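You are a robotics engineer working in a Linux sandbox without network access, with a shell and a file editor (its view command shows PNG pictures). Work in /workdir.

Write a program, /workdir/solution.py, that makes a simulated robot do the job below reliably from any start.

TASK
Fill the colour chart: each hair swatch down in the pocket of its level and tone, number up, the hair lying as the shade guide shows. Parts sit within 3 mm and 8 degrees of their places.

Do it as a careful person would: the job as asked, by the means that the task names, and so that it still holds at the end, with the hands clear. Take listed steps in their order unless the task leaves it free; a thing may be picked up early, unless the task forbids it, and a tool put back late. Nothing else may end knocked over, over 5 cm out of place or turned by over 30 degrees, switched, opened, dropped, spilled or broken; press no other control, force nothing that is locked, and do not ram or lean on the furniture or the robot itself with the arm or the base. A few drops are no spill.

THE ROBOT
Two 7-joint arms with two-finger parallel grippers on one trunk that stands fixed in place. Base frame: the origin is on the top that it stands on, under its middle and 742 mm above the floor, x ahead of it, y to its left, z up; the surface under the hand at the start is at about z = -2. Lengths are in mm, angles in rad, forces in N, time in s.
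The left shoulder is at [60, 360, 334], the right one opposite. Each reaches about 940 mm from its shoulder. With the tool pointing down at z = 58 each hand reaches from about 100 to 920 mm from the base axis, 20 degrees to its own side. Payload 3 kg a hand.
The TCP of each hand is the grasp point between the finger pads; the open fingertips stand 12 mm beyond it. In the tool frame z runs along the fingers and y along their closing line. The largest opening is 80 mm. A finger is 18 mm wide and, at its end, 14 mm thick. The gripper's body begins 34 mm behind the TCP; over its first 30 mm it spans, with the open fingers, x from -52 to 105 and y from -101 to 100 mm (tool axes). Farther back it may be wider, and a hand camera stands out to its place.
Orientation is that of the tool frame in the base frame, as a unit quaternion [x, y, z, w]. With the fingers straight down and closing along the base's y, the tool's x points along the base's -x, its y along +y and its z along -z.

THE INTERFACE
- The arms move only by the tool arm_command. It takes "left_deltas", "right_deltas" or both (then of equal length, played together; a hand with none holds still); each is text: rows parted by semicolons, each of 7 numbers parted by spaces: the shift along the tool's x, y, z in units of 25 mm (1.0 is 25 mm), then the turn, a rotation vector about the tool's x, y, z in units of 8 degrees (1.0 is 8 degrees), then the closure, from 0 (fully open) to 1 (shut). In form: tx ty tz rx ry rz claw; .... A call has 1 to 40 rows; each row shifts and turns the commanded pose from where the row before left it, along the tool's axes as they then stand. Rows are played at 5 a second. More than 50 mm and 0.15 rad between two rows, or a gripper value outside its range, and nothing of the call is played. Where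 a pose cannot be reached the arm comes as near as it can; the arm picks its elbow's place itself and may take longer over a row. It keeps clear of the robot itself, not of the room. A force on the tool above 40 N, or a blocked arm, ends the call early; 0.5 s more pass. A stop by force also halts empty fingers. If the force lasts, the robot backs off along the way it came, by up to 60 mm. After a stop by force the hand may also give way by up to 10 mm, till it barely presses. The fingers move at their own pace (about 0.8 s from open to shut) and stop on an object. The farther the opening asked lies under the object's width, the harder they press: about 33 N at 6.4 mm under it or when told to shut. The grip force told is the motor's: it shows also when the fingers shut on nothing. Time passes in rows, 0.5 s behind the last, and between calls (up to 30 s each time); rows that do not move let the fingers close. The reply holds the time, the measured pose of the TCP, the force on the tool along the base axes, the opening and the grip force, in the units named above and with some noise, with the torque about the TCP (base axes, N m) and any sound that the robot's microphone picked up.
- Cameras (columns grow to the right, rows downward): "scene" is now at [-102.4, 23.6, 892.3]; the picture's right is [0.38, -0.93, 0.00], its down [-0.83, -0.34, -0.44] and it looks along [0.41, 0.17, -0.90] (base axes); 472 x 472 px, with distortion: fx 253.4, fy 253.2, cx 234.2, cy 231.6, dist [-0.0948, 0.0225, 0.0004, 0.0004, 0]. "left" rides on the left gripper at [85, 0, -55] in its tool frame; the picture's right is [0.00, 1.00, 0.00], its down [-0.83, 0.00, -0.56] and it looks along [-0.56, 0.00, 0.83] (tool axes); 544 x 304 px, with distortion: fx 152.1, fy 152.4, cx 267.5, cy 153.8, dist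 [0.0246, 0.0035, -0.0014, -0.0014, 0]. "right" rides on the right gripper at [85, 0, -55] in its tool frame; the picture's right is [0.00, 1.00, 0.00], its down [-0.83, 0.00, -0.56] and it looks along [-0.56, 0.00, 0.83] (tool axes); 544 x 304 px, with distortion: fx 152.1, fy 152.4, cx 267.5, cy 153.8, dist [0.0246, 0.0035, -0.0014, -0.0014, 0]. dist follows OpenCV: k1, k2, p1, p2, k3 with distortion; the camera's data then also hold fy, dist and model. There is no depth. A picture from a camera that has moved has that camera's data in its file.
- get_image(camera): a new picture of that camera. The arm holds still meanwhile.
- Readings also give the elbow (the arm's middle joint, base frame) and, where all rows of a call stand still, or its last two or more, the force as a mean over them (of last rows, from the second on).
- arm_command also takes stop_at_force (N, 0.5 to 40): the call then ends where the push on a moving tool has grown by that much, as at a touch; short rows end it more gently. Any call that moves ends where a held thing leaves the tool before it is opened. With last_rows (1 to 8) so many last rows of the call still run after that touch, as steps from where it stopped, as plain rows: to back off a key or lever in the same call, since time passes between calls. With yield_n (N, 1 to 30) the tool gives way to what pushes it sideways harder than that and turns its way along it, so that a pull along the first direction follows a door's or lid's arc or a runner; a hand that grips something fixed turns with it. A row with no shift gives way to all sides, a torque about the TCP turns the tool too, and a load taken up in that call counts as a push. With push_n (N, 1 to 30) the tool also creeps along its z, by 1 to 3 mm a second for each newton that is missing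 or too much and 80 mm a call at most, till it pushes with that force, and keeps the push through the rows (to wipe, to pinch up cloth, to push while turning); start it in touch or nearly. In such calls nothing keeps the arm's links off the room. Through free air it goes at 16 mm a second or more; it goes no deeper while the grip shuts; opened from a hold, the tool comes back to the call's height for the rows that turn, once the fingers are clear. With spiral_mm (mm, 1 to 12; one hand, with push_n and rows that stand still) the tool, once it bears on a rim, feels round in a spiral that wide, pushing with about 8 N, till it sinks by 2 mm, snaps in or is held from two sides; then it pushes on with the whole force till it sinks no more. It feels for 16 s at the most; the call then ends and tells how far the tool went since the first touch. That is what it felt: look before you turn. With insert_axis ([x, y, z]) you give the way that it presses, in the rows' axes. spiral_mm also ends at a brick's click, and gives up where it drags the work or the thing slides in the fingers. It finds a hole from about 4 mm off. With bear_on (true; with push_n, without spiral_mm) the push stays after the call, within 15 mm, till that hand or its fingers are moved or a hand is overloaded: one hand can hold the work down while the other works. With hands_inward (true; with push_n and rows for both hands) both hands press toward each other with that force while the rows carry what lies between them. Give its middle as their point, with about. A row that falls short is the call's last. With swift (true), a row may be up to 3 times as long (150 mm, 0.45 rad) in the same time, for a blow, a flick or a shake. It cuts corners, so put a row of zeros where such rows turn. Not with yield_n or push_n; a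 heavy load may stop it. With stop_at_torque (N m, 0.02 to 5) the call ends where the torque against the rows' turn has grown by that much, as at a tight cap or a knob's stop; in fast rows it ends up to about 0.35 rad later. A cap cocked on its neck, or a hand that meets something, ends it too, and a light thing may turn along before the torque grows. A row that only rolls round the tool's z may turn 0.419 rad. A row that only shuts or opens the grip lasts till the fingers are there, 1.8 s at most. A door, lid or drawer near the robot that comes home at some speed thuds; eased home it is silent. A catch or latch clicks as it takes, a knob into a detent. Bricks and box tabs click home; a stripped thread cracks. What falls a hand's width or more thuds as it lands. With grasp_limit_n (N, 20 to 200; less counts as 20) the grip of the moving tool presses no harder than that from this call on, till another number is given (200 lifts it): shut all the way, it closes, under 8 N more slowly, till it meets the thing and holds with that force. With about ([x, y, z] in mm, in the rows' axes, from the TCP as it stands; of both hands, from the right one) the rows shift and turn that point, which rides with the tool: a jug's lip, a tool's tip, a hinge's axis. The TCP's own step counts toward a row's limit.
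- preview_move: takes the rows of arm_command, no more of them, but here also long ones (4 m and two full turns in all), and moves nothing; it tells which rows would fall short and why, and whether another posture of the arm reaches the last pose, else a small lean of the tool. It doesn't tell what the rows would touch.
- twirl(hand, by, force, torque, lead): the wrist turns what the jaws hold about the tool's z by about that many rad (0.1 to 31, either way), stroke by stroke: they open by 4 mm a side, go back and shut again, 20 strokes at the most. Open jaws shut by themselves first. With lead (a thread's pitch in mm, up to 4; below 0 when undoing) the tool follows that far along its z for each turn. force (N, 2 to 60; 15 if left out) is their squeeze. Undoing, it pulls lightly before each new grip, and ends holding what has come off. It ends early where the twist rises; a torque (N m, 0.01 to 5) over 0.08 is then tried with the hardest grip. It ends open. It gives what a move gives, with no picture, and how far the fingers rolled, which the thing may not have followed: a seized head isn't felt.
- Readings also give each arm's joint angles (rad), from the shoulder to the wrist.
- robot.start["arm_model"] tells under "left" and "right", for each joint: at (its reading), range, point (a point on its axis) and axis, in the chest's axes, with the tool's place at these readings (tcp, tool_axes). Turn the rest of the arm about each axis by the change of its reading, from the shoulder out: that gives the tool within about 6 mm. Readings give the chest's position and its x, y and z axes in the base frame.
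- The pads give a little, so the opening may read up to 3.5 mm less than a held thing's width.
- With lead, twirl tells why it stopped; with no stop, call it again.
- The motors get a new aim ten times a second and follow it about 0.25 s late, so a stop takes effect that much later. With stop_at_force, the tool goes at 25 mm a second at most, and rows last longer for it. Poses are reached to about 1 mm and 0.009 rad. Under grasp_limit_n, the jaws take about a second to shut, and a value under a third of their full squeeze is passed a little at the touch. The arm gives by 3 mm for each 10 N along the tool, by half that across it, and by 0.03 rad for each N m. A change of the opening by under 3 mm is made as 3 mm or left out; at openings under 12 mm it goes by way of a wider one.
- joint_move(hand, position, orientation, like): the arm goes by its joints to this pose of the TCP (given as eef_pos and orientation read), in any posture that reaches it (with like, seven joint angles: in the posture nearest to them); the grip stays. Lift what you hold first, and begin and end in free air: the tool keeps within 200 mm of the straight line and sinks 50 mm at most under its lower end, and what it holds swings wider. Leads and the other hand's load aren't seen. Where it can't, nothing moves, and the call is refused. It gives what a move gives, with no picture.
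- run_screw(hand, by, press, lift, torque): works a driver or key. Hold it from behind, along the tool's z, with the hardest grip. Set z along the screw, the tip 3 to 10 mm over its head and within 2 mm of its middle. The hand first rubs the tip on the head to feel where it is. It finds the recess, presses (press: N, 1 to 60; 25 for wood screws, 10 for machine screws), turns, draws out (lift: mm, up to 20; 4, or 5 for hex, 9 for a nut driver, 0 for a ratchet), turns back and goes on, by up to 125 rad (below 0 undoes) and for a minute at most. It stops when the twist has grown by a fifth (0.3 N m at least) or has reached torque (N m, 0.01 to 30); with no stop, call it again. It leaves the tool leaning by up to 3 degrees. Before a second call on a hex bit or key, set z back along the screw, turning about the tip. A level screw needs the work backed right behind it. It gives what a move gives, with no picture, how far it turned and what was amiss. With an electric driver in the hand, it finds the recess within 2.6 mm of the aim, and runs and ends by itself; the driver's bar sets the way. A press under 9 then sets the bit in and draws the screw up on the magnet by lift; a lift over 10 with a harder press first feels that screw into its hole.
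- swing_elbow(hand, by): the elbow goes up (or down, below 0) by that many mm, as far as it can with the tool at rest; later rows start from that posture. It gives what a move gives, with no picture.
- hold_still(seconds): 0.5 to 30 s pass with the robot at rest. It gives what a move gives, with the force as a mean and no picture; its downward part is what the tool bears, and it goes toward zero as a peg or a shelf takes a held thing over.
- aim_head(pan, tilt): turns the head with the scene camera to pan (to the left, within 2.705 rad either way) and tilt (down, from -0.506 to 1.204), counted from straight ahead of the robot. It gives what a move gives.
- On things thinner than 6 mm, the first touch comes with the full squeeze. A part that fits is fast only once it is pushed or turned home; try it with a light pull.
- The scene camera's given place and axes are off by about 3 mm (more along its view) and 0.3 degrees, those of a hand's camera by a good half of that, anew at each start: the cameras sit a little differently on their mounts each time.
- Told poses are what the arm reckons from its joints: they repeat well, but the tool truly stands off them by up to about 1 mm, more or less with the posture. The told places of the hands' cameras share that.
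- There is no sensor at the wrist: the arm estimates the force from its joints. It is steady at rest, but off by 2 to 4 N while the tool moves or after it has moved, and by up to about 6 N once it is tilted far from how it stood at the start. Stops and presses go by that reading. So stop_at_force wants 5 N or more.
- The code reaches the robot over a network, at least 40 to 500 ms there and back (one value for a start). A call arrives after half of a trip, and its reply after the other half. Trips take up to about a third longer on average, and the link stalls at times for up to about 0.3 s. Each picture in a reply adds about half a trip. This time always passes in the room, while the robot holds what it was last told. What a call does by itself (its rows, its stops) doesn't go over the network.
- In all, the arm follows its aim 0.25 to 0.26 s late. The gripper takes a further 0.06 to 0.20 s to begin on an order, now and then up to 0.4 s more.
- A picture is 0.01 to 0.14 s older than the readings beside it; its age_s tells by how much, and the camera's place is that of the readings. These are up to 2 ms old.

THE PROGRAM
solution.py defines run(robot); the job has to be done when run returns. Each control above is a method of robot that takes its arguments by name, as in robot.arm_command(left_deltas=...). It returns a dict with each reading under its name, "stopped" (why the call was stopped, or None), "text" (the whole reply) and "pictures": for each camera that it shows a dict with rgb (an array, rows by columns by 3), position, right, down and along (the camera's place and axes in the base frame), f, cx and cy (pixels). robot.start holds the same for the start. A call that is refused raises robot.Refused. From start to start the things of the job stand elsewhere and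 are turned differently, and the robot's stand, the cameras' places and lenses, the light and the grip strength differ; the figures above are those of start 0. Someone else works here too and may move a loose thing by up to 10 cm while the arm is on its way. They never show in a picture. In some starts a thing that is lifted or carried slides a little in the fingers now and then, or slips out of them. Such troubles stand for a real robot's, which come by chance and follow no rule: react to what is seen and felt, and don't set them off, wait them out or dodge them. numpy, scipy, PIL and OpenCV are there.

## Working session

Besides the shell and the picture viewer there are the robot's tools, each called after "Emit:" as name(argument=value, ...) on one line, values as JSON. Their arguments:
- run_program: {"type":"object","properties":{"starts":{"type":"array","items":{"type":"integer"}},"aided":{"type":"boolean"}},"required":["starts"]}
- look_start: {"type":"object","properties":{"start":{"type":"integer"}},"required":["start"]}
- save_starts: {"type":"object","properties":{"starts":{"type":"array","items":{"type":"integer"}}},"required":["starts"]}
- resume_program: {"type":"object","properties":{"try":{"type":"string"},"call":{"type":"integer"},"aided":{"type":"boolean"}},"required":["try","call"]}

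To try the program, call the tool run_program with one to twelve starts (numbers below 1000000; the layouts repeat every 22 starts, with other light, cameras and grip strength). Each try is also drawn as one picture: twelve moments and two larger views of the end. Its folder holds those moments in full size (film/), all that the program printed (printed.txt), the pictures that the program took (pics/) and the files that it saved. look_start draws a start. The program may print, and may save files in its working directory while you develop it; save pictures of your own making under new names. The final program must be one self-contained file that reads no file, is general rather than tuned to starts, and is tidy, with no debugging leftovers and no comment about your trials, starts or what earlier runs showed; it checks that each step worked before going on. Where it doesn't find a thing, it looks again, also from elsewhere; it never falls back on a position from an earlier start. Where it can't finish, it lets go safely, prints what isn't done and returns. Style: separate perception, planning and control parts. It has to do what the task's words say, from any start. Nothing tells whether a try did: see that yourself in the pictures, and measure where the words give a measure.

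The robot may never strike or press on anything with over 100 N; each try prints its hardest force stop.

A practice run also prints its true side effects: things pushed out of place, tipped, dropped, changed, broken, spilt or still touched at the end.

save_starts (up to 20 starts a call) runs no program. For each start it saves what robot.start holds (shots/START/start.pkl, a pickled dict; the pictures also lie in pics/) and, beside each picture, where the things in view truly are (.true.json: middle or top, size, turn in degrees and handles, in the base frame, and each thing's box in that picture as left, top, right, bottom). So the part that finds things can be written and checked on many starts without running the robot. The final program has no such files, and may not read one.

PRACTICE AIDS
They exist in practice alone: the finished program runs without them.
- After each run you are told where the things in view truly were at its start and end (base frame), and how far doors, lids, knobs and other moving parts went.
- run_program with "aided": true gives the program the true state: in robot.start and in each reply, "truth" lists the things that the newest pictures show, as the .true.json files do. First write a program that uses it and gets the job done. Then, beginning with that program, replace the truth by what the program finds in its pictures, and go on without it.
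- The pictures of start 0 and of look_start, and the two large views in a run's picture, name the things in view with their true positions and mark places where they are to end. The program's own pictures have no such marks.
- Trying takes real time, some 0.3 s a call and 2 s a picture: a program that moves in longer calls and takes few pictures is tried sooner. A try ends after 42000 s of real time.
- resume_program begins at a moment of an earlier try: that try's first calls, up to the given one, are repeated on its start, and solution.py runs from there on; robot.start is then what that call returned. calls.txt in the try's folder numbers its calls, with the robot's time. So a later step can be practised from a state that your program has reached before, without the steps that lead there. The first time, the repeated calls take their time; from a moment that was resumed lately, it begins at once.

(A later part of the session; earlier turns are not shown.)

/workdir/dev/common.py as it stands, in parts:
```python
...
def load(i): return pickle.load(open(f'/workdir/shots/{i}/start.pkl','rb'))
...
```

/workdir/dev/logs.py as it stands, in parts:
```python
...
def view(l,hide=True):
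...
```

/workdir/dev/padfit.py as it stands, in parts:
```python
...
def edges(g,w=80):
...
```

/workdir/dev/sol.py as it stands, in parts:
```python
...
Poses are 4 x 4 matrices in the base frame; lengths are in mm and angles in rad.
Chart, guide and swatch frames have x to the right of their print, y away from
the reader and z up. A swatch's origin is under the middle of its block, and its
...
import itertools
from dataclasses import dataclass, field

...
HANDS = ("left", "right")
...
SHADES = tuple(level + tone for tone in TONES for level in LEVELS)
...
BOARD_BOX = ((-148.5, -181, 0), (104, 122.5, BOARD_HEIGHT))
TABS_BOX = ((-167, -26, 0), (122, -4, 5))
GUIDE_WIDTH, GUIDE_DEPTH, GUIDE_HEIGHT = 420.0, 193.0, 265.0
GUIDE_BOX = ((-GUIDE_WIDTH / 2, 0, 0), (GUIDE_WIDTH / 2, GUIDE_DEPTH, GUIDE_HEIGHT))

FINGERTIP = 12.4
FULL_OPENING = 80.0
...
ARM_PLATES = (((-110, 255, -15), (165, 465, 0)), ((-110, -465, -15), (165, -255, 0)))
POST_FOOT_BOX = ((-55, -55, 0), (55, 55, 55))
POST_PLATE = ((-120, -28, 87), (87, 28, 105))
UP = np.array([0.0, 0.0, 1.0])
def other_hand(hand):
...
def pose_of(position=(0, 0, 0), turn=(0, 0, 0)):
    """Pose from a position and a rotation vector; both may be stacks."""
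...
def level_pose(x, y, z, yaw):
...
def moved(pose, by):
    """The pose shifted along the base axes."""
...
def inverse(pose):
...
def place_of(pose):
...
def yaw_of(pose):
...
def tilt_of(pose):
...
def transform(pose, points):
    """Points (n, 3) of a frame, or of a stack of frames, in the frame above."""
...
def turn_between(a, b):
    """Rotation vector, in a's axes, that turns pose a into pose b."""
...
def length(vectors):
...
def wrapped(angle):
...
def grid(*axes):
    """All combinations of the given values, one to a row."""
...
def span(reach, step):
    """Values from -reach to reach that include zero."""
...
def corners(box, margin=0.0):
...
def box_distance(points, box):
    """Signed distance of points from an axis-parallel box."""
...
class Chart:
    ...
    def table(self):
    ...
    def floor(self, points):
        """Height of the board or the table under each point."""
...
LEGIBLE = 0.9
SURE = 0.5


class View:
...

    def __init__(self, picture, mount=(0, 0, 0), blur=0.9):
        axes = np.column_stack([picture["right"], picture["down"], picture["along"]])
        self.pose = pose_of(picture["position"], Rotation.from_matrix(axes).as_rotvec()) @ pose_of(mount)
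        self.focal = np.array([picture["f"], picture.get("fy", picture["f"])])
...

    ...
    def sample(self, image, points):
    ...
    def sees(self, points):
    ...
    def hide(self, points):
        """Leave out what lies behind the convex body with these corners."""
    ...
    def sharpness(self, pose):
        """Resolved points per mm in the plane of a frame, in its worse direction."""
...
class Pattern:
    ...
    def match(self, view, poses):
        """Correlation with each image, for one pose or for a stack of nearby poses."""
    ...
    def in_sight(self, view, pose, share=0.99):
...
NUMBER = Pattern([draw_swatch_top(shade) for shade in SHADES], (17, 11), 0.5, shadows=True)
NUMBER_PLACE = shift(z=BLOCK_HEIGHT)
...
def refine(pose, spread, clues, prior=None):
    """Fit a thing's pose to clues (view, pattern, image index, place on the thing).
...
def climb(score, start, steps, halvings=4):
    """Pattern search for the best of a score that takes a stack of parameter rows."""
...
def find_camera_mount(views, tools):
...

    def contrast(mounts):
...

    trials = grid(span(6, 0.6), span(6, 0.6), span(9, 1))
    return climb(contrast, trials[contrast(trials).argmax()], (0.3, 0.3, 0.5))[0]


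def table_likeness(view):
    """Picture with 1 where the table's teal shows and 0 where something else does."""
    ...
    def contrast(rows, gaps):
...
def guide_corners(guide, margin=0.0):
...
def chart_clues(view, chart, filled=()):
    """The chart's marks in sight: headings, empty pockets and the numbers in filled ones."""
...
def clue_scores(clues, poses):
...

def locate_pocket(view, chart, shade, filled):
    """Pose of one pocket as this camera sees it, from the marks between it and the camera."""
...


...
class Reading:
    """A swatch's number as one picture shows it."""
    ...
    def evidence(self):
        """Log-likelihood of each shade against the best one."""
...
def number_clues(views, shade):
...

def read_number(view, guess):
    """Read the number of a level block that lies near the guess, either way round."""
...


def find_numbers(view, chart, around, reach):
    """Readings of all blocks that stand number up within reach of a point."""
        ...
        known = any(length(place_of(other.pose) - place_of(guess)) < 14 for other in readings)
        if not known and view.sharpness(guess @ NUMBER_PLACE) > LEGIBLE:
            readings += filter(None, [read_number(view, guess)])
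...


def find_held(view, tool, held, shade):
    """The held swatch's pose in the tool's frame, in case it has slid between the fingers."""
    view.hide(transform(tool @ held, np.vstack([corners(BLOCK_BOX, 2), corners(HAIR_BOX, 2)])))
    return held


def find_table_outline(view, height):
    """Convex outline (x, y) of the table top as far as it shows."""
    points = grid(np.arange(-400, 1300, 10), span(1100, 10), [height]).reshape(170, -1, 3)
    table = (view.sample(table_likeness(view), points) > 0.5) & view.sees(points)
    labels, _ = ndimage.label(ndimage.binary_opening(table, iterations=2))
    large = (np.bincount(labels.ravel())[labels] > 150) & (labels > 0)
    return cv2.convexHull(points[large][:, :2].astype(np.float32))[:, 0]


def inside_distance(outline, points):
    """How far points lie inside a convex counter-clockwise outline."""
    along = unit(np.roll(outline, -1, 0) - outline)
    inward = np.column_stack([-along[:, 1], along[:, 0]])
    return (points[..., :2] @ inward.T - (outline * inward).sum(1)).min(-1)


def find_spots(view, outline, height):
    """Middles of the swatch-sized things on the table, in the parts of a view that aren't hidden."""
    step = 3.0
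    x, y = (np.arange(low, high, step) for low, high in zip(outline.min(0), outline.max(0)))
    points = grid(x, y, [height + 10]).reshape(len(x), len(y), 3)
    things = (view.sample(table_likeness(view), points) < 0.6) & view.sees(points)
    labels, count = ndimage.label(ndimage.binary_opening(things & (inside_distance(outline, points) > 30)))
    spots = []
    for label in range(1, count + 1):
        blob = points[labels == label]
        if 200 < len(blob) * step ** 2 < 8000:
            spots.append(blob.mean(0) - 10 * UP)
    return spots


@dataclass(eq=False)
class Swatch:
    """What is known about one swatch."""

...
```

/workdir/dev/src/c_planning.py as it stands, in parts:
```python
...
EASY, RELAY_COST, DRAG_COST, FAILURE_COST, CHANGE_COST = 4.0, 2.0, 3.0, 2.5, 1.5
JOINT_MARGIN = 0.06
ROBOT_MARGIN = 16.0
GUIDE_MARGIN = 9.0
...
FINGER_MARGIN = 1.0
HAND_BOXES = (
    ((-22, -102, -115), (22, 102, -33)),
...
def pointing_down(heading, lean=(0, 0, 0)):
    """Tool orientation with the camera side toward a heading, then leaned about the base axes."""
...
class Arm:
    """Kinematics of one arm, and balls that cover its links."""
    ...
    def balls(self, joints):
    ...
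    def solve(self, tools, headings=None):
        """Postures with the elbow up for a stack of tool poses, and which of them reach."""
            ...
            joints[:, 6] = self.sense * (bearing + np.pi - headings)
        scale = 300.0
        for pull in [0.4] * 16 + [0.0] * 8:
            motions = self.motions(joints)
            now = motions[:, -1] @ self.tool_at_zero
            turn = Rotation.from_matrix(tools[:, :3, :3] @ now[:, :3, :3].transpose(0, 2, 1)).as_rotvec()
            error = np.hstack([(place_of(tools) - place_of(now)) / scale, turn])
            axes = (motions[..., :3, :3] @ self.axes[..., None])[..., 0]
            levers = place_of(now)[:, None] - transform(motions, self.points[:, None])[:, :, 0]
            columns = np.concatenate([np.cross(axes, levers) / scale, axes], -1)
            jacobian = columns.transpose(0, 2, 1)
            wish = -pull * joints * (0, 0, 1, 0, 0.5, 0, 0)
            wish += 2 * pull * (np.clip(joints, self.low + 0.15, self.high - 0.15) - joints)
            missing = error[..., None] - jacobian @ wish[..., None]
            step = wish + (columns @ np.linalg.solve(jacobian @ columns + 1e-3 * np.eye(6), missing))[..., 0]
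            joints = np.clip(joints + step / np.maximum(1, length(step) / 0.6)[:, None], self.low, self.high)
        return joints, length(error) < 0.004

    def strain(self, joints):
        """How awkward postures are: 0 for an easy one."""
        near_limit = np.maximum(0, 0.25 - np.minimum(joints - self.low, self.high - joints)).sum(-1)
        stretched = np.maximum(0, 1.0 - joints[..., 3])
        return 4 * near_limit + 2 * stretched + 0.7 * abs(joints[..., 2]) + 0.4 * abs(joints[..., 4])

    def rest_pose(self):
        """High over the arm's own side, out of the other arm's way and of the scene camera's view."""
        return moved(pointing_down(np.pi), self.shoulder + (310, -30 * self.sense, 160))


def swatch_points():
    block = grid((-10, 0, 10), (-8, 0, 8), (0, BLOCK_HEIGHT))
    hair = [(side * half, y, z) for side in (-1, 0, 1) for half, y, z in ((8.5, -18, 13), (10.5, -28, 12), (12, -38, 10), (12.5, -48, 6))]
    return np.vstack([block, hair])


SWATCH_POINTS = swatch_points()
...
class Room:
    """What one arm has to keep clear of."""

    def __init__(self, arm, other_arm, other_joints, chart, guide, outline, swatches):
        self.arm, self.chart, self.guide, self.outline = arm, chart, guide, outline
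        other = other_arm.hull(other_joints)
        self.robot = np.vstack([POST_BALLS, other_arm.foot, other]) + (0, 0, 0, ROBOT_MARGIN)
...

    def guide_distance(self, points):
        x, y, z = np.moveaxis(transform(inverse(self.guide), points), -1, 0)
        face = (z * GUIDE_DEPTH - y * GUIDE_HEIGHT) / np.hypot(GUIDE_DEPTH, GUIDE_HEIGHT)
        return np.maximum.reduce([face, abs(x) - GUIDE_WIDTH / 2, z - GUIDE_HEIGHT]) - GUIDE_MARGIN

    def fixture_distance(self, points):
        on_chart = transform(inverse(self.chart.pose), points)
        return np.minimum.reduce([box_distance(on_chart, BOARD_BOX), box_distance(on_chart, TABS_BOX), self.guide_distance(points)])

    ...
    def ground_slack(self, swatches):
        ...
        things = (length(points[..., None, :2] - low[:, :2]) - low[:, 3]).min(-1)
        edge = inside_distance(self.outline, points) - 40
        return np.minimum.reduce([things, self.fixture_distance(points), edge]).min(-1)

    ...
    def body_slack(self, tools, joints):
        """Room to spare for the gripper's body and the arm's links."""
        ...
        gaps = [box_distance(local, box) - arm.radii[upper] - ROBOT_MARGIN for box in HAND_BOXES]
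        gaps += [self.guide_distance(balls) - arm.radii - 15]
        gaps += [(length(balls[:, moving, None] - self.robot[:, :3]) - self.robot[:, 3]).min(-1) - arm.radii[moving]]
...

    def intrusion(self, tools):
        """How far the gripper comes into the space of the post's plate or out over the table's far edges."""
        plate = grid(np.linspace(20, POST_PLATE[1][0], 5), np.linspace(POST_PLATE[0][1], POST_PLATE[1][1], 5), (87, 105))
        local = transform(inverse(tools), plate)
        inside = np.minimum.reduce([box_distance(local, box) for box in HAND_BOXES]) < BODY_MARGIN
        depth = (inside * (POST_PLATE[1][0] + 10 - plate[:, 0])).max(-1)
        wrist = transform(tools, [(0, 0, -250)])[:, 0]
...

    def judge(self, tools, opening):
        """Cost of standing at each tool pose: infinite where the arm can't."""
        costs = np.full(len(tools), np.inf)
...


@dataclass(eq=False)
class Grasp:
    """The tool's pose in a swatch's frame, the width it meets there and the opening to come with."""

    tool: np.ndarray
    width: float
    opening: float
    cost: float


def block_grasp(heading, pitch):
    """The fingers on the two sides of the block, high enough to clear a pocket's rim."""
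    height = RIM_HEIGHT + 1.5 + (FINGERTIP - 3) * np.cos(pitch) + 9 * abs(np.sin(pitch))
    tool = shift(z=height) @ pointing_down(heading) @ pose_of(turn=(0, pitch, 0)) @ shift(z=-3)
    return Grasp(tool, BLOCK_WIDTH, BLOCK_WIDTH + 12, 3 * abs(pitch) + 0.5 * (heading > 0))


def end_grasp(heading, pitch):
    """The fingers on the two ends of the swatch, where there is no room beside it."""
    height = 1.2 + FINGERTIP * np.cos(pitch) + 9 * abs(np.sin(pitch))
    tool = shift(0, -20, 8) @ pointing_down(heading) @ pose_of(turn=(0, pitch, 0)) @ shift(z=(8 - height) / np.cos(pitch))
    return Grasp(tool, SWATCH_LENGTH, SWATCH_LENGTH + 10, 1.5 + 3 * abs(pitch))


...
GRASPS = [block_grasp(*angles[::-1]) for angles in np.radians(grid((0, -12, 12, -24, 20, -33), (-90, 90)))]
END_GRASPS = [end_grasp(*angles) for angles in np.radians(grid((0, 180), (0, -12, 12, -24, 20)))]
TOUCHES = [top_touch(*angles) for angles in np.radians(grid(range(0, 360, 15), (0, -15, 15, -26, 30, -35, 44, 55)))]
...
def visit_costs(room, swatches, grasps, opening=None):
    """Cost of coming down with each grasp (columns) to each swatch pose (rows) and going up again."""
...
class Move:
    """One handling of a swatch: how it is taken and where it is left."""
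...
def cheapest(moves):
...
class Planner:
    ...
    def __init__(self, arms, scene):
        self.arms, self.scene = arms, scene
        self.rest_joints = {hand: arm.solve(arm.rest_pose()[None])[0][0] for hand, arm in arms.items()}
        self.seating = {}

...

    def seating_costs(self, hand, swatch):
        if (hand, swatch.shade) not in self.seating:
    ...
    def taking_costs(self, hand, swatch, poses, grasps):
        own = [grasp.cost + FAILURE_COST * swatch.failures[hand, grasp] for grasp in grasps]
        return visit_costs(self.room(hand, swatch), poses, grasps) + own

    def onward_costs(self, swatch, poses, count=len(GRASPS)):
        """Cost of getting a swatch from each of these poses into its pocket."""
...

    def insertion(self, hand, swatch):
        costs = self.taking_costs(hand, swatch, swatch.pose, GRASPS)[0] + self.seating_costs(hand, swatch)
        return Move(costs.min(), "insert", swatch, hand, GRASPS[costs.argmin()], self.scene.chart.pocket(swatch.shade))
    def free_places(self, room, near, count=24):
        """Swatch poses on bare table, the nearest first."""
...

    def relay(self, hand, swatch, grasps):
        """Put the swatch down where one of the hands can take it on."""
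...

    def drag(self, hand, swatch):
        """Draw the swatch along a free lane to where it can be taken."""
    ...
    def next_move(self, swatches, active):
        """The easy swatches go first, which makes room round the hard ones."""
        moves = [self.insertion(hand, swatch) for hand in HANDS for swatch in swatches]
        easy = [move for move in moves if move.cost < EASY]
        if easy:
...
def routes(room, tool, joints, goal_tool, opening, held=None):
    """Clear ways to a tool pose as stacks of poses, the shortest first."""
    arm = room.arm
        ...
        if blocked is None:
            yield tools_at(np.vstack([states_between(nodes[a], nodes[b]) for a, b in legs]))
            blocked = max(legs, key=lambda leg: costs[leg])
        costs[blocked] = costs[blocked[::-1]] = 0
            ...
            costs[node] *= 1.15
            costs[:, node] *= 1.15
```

```bash
cd /workdir/dev; cp -r src src_v1; cat > ed.py <<'E'
def edit(f,*pairs):
    p='/workdir/dev/src/'+[n for n in __import__('os').listdir('/workdir/dev/src') if n.startswith(f+'_')][0] if len(f)==1 else f
    s=open(p).read()
    for a,b in zip(pairs[::2],pairs[1::2]):
        if isinstance(a,tuple):
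            assert s.count(a[0])==1,(s.count(a[0]),a[0]);i=s.index(a[0]);j=s.index(a[1],i+1) if a[1] else len(s);s=s[:i]+b+s[j:]
        else:
            assert s.count(a)==1,(s.count(a),a);s=s.replace(a,b)
    open(p,'w').write(s)
E
python - <<'E'
from ed import edit
edit('a','''@dataclass
class Chart:''','''@dataclass
class Table:
    """The table top's middle and half sizes. Walls stand behind it and to its left."""

    pose: np.ndarray
    half: np.ndarray

    def margins(self, points):
        """How far points lie inside the left, far, right and near edges."""
        x, y, _ = np.moveaxis(transform(inverse(self.pose), points), -1, 0)
        return np.array([self.half[0] + x, self.half[1] - y, self.half[0] - x, self.half[1] + y])

    def edge_distance(self, points):
        return self.margins(points).min(0)

    def wall_distance(self, points):
        """Distance from the walls and from whatever stands on the desk to the right."""
        left, far, right, _ = self.margins(points)
        return np.minimum.reduce([left + SIDE_GAP, far, np.maximum(right + 2 * SIDE_GAP, points[..., 2] - DESK_CLUTTER)])


@dataclass
class Chart:''',
'FINGERTIP = 12.4','SIDE_GAP, DESK_CLUTTER = 35.0, 250.0\n\nFINGERTIP = 12.4',
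'from dataclasses import dataclass, field','from dataclasses import dataclass',
'Chart, guide and swatch frames','Table, chart, guide and swatch frames')

edit('b','SURE = 0.5\n','TILTED = 0.1\n',
'def __init__(self, picture, mount=(0, 0, 0), blur=0.9):','def __init__(self, picture, mount=np.eye(4), blur=0.9):',
'.as_rotvec()) @ pose_of(mount)','.as_rotvec()) @ mount',
'    return climb(contrast, trials[contrast(trials).argmax()], (0.3, 0.3, 0.5))[0]','    return pose_of(climb(contrast, trials[contrast(trials).argmax()], (0.3, 0.3, 0.5))[0])',
'def locate_pocket(','''def find_camera_lean(view, tool, chart):
    """The turn of a hand camera about the fingers that makes the chart lie level, and the chart's pose then."""
    seen = refine(chart.pose, (5, 5, 5, 0.01, 0.01, 0.02), chart_clues(view, chart))
    turn = pose_of(place_of(tool), np.cross(seen[:3, 2], UP)) @ pose_of(-place_of(tool))
    return inverse(view.pose) @ turn @ view.pose, level_pose(*place_of(turn @ seen), yaw_of(seen))


def locate_pocket(''',
('def read_number(','def find_numbers('),'''def fit_number(view, starts, lean):
    """The reading that fits best, from a starting pose for each of a few likely shades."""
    poses = [refine(start, (3, 3, 1 + 10 * lean, lean, lean, 0.2), number_clues([view], shade)) for shade, start in starts]
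    matches = np.array([NUMBER.match(view, pose @ NUMBER_PLACE) for pose in poses])
    best = poses[matches.max(1).argmax()]
    return Reading(best, matches.max(0), view.sharpness(best @ NUMBER_PLACE))


def read_number(view, guess):
    """Read the number of a block that lies near the guess, any way round, level or tilted."""
    steps = grid(span(2, 1), span(2, 1), [0], span(0.24, 0.12))
    trials = [guess @ level_pose(0, 0, 0, quarter * np.pi / 2) @ level_pose(*steps.T) for quarter in range(4)]
    rough = np.vstack([NUMBER.match(view, poses @ NUMBER_PLACE) for poses in trials])
    if rough.max() < 0.55:
        return None
    likely = np.argsort(-rough.max(0))[:4]
    reading = fit_number(view, [(SHADES[i], np.vstack(trials)[rough[:, i].argmax()]) for i in likely], 0)
    tilted = fit_number(view, [(reading.shade, reading.pose)], 0.3)
    if tilt_of(tilted.pose) > TILTED and 1 - tilted.scores.max() < 0.8 * (1 - reading.scores.max()):
        reading = fit_number(view, [(SHADES[i], tilted.pose) for i in np.argsort(-tilted.scores)[:4]], 0.3)
    return reading if reading.scores.max() > 0.88 and NUMBER.in_sight(view, reading.pose @ NUMBER_PLACE, 0.9) else None


def legible(view, pose, spare=0.0):
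    return NUMBER.in_sight(view, pose @ NUMBER_PLACE, 0.9 + spare) and view.sharpness(pose @ NUMBER_PLACE) > LEGIBLE + spare


''',
'        if not known and view.sharpness(guess @ NUMBER_PLACE) > LEGIBLE:','        if not known and legible(view, guess):',
('def find_held(',None),'''def find_held(view, tool, held, shade):
    """The held swatch's pose in the tool's frame, in case it has slid between the fingers."""
    believed, clues = tool @ held, number_clues([view], shade)
    y, z, pitch = grid(span(9, 1), span(8, 2), span(0.45, 0.15)).T
    trials = believed @ NUMBER_PLACE @ pose_of(np.c_[0 * y, y, z], pitch[:, None] * (1, 0, 0)) @ inverse(NUMBER_PLACE)
    starts = [believed, *trials[np.argsort(-clue_scores(clues, trials)[0])[:2]]]
    fits = [refine(start, (0.5, 3, 3, 0.15, 0.01, 0.02), clues, believed) for start in starts]
    seen = max(fits, key=lambda fit: clue_scores(clues, fit)[0])
    slide, turn = place_of(inverse(believed) @ seen) * (0, 1, 1), turn_between(believed, seen) * (1, 0, 0)
    slid = clue_scores(clues, seen)[0] > 0.85 and (length(slide) > 2 or length(turn) > TILTED)
    return held @ pose_of(slide, turn) if slid else held


def find_table(view, chart):
    """The smallest rectangle round all that shows of the table top."""
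    points = grid(np.arange(-500, 1300, 10), span(1100, 10), [chart.table]).reshape(180, -1, 3)
    top = (view.sample(table_likeness(view), points) > 0.5) & view.sees(points)
    labels, _ = ndimage.label(ndimage.binary_opening(top, iterations=2))
    points = points[(np.bincount(labels.ravel())[labels] > 150) & (labels > 0)]
    angle = np.radians(cv2.minAreaRect(points[:, :2].astype(np.float32))[2])
    frame = level_pose(0, 0, chart.table, yaw_of(chart.pose) + wrapped(4 * (angle - yaw_of(chart.pose))) / 4)
    local = transform(inverse(frame), points)
    return Table(frame @ pose_of((local.max(0) + local.min(0)) / 2), np.ptp(local, axis=0)[:2] / 2)


def find_spots(view, table):
    """Middles of the swatch-sized things on the table: those seen whole, and those partly hidden."""
    step = 3.0
    x, y = (span(half - 30, step) for half in table.half)
    points = transform(table.pose, grid(x, y, [10])).reshape(len(x), len(y), 3)
    seen = view.sees(points)
    labels, count = ndimage.label(ndimage.binary_opening(seen & (view.sample(table_likeness(view), points) < 0.6)))
    border = ~ndimage.binary_erosion(seen, iterations=2)
    whole, partial = [], []
    for blob in (labels == label for label in range(1, count + 1)):
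        if 200 < blob.sum() * step ** 2 < 8000:
            (partial if border[blob].mean() > 0.2 else whole).append(points[blob].mean(0) - 10 * UP)
    return whole, partial


@dataclass(eq=False)
class Swatch:
    """What is known about one swatch."""

    pose: np.ndarray
    evidence: np.ndarray

    @property
    def shade(self):
        return SHADES[self.evidence.argmax()]

    def lies_at(self, pose, distance, angle):
        return length(place_of(self.pose) - place_of(pose)) < distance and length(turn_between(self.pose, pose)) < angle

    def covers(self, point):
        return length(transform(self.pose, [(0, -20, 0)])[0, :2] - point[:2]) < 32


class Scene:
    """All that has been seen so far."""

    def __init__(self, table, chart, guide):
        self.table, self.chart, self.guide = table, chart, guide
        self.swatches = []

    def seated(self, swatch):
        error = inverse(self.chart.pocket(swatch.shade)) @ swatch.pose
        return length(place_of(error) * (1, 1, 0.7)) < 2.8 and tilt_of(error) < TILTED and abs(yaw_of(error)) < 0.12

    def filled(self):
        return {swatch.shade for swatch in self.swatches if self.seated(swatch)}

    def loose(self):
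        return [swatch for swatch in self.swatches if not self.seated(swatch)]

    def missing(self):
        return set(SHADES) - {swatch.shade for swatch in self.swatches}

    def doubles(self):
        counts = collections.Counter(swatch.shade for swatch in self.swatches)
        return [swatch for swatch in self.swatches if counts[swatch.shade] > 1]

    def forget(self, swatch):
        self.swatches = [known for known in self.swatches if known is not swatch]

    def note(self, view, around, reach):
        """Take in the numbers that a picture shows near a point; tells which swatches those are."""
        seen = []
        for reading in find_numbers(view, self.chart, around, reach):
            swatch = next((known for known in self.swatches if known.lies_at(reading.pose, 10, 0.5)), None)
            if swatch is None:
                swatch = Swatch(reading.pose, np.zeros(len(SHADES)))
                self.swatches = [known for known in self.swatches if not known.lies_at(reading.pose, 14, 4)] + [swatch]
            swatch.pose = reading.pose
            swatch.evidence = swatch.evidence + reading.evidence
            seen.append(swatch)
        return seen

    def spots(self, view):
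        """Places on the table where a picture shows something that may be a swatch, whole or in part."""
        view.hide(transform(self.chart.pose, corners(BOARD_BOX, 6)))
        view.hide(transform(self.chart.pose, corners(TABS_BOX, 6)))
        view.hide(guide_corners(self.guide, 8))
        view.hide(corners(POST_FOOT_BOX))
        view.hide(corners(POST_PLATE, 4))
        for plate in ARM_PLATES:
            view.hide(corners(plate, 4))
        return find_spots(view, self.table)

    def least_seen(self, views, tried):
        """The place on the table, near the chart and not yet tried, of which these pictures show least."""
        points = transform(self.chart.pose, grid(span(660, 15), span(480, 15), [10])).reshape(len(span(660, 15)), -1, 3)
        free = (self.table.edge_distance(points) > 30) & (self.chart.floor(points) == self.chart.table)
        free &= box_distance(transform(inverse(self.guide), points), GUIDE_BOX) > 0
        for box in (POST_FOOT_BOX, *ARM_PLATES):
            free &= box_distance(points[..., :2], np.array(box)[:, :2]) > 0
        for place in tried:
            free &= length(points - place) > 90
        unseen = free * 0.1 ** np.sum([view.sees(points) for view in views], 0)
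        likely = np.exp(-(length(points - place_of(self.chart.pose)) / 500) ** 4)
        chance = ndimage.gaussian_filter(unseen * likely, 3) * unseen ** 0.1
        return points[np.unravel_index(chance.argmax(), chance.shape)]


''')

edit('c',
('        scale = 300.0\n','    def strain('),'''        for pull in [0.4] * 16 + [0.0] * 8:
            joints, error = self.approach(joints, tools, pull)
        return joints, error < 0.004

    def approach(self, joints, tools, pull=0.0):
        """One least-squares step toward the tool poses, with a pull toward the usual posture."""
        scale = 300.0
        motions = self.motions(joints)
        now = motions[:, -1] @ self.tool_at_zero
        turn = Rotation.from_matrix(tools[:, :3, :3] @ now[:, :3, :3].transpose(0, 2, 1)).as_rotvec()
        error = np.hstack([(place_of(tools) - place_of(now)) / scale, turn])
        axes = (motions[..., :3, :3] @ self.axes[..., None])[..., 0]
        levers = place_of(now)[:, None] - transform(motions, self.points[:, None])[:, :, 0]
        columns = np.concatenate([np.cross(axes, levers) / scale, axes], -1)
        jacobian = columns.transpose(0, 2, 1)
        wish = -pull * joints * (0, 0, 1, 0, 0.5, 0, 0)
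        wish += 2 * pull * (np.clip(joints, self.low + 0.15, self.high - 0.15) - joints)
        missing = error[..., None] - jacobian @ wish[..., None]
        step = wish + (columns @ np.linalg.solve(jacobian @ columns + 1e-3 * np.eye(6), missing))[..., 0]
        return np.clip(joints + step / np.maximum(1, length(step) / 0.6)[:, None], self.low, self.high), length(error)

    def track(self, joints, tools):
        """The postures along a path when the joints move as little as they can, as the robot's do."""
        postures = [joints[None]]
        for tool in np.repeat(tools, 2, 0):
            postures.append(self.approach(postures[-1], tool[None])[0])
        return np.vstack(postures[2::2])

''',
('    def rest_pose(','\n\ndef swatch_points'),'''    def rest_poses(self):
        """High over the arm's own side, out of the other arm's way and of the scene camera's view."""
        bearings = -self.sense * np.arange(0.1, 0.9, 0.1)
        return moved(level_pose(0, 0, 0, bearings) @ moved(pointing_down(np.pi), (310, 0, 160)), self.shoulder)
''',
('    def __init__(self, arm, other_arm','        other = other_arm'),'''    def __init__(self, arm, other_arm, other_joints, scene, swatches):
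        chart, guide = scene.chart, scene.guide
        self.arm, self.table, self.chart, self.guide = arm, scene.table, chart, guide
''',
'''    def guide_distance(self, points):
''','''    def tall_distance(self, points):
        """Distance from the shade guide and the walls."""
''',
'''        return np.maximum.reduce([face, abs(x) - GUIDE_WIDTH / 2, z - GUIDE_HEIGHT]) - GUIDE_MARGIN
''','''        guide = np.maximum.reduce([face, abs(x) - GUIDE_WIDTH / 2, z - GUIDE_HEIGHT]) - GUIDE_MARGIN
        return np.minimum(guide, self.table.wall_distance(points))
''',
'box_distance(on_chart, TABS_BOX), self.guide_distance(points)])','box_distance(on_chart, TABS_BOX), self.tall_distance(points)])',
'inside_distance(self.outline, points) - 40','self.table.edge_distance(points) - 40',
'gaps += [self.guide_distance(balls) - arm.radii - 15]','gaps += [self.tall_distance(balls[:, moving]) - arm.radii[moving] - 10]',
('        """How far the gripper comes into','        plate = grid'),'''        """How far the gripper comes into the space of the post's plate."""
''',
('        depth = (inside *','\n    def judge'),'''        return (inside * (POST_PLATE[1][0] + 10 - plate[:, 0])).max(-1)
''',
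('        self.rest_joints = ','    def seating_costs'),'''        self.failures = collections.Counter()
        self.seating = {}
        self.rests = {hand: self.rest_pose(arm) for hand, arm in arms.items()}
        self.rest_joints = {hand: arm.solve(self.rests[hand][None])[0][0] for hand, arm in arms.items()}

    def rest_pose(self, arm):
        poses = arm.rest_poses()
        return poses[np.minimum(self.scene.table.wall_distance(place_of(poses)), 125).argmax()]

    def room(self, hand, without=None, other_joints=None, also=()):
        other = other_hand(hand)
        swatches = [swatch.pose for swatch in self.scene.swatches if swatch is not without] + list(also)
        joints = self.rest_joints[other] if other_joints is None else other_joints
        return Room(self.arms[hand], self.arms[other], joints, self.scene, swatches)

''',
'''        own = [grasp.cost + FAILURE_COST * swatch.failures[hand, grasp] for grasp in grasps]
        return visit_costs(self.room(hand, swatch), poses, grasps) + own
''','''        own = [grasp.cost + FAILURE_COST * self.failures[swatch.shade, hand, grasp] for grasp in grasps]
        return visit_costs(self.room(hand, swatch), poses, grasps) + own

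    def note_failure(self, move):
        """Make that way of taking the swatch dearer, and the ways like it."""
        for grasp in GRASPS + END_GRASPS + TOUCHES:
            if grasp.width == move.grasp.width:
                likeness = np.exp(-(length(turn_between(grasp.tool, move.grasp.tool)) / 0.4) ** 2)
                self.failures[move.swatch.shade, move.hand, grasp] += 0.8 * likeness + 0.2
''',
'''    def insertion(self, hand, swatch):
''','''    def pocket_free(self, swatch):
        pocket = inverse(self.scene.chart.pocket(swatch.shade))
        others = [other for other in self.scene.swatches if other is not swatch]
        return all(box_distance(transform(pocket @ other.pose, SWATCH_POINTS), SEAT_SPACE).min() > 0 for other in others)

    def insertion(self, hand, swatch):
''',
'''for hand in HANDS for swatch in swatches]
        easy''','''for hand in HANDS for swatch in swatches if self.pocket_free(swatch)]
        easy''',
'HAND_BOXES = (','SEAT_SPACE = ((-14, -50, -5), (14, 10, 60))\nHAND_BOXES = (',
('    def relay(self, hand','    def drag('),'''    def lay_downs(self, hand, swatch, grasp, near):
        """Moves that leave a held swatch where one of the hands can take it on, the best first."""
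        room = self.room(hand, swatch)
        places = self.free_places(room, near)
        costs = visit_costs(room, places, [grasp])[:, 0] + np.minimum(self.onward_costs(swatch, places, 2), 40)
        costs += length(place_of(places) - near) / 500
        return [Move(costs[i], "relay", swatch, hand, grasp, places[i]) for i in np.argsort(costs) if np.isfinite(costs[i])]

    def relay(self, hand, swatch, grasps):
        """Take the swatch as it can be taken, and put it down where it is easier to handle."""
        taking = self.taking_costs(hand, swatch, swatch.pose, grasps)[0]
        if np.isinf(taking.min()):
            return Move(np.inf)
        move = cheapest(self.lay_downs(hand, swatch, grasps[taking.argmin()], place_of(swatch.pose)))
        move.cost += taking.min() + RELAY_COST
        return move

''',
'''    """Clear ways to a tool pose as stacks of poses, the shortest first."""''','''    """Clear ways to a tool pose, as stacks of poses and of their usual postures, the shortest first."""''',
'''            yield tools_at(np.vstack([states_between(nodes[a], nodes[b]) for a, b in legs]))
''','''            states = np.vstack([ends[:1]] + [states_between(nodes[a], nodes[b]) for a, b in legs])
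            yield tools_at(states), arm.solve(tools_at(states), states[:, 3])[0]
''',
'''            costs[:, node] *= 1.15
''','''            costs[:, node] *= 1.15


def safe_stretch(room, joints, tools, postures):
    """Index of the last pose of a route before the elbow, left to itself, strays too far from its usual place."""
    tracked = room.arm.track(joints, tools)
    stray = length(room.arm.balls(tracked) - room.arm.balls(postures)).max(1)
    safe = (room.body_slack(tools, tracked) > np.minimum(room.body_slack(tools, postures) - 3, 5)) & (stray < MOST_STRAY)
    return int(np.cumprod(safe[1:]).sum())
''',
'JOINT_MARGIN = 0.06','MOST_STRAY = 130.0\nJOINT_MARGIN = 0.06')
E
grep -n "sense" src/c_planning.py | head; python - <<'E'
from setup import *
s=load(0)
for h in HANDS: print(Arm(s['arm_model'][h],pose_of(s['chest position'])).sense, Arm(s['arm_model'][h],pose_of(s['chest position'])).rest_pose()[:3,3])
E
```

```text
56:        self.sense = np.sign(self.axes[0, 2])
66:        forearm = self.sense * self.axes[4]
67:        aside = self.sense * self.axes[5]
101:        expected = self.bearing(tool) + np.pi - self.sense * joints[6]
108:        joints[:, 0] = self.sense * bearing
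111:            joints[:, 6] = middle + wrapped(self.sense * (bearing + np.pi - heading_and_lean(tools)[0]) - middle)
113:            joints[:, 6] = self.sense * (bearing + np.pi - headings)
150:        bearings = -self.sense * np.arange(0.1, 0.9, 0.1)
-1.0 [369.9 389.9 494. ]
1.0 [ 369.9 -390.1  494. ]
```

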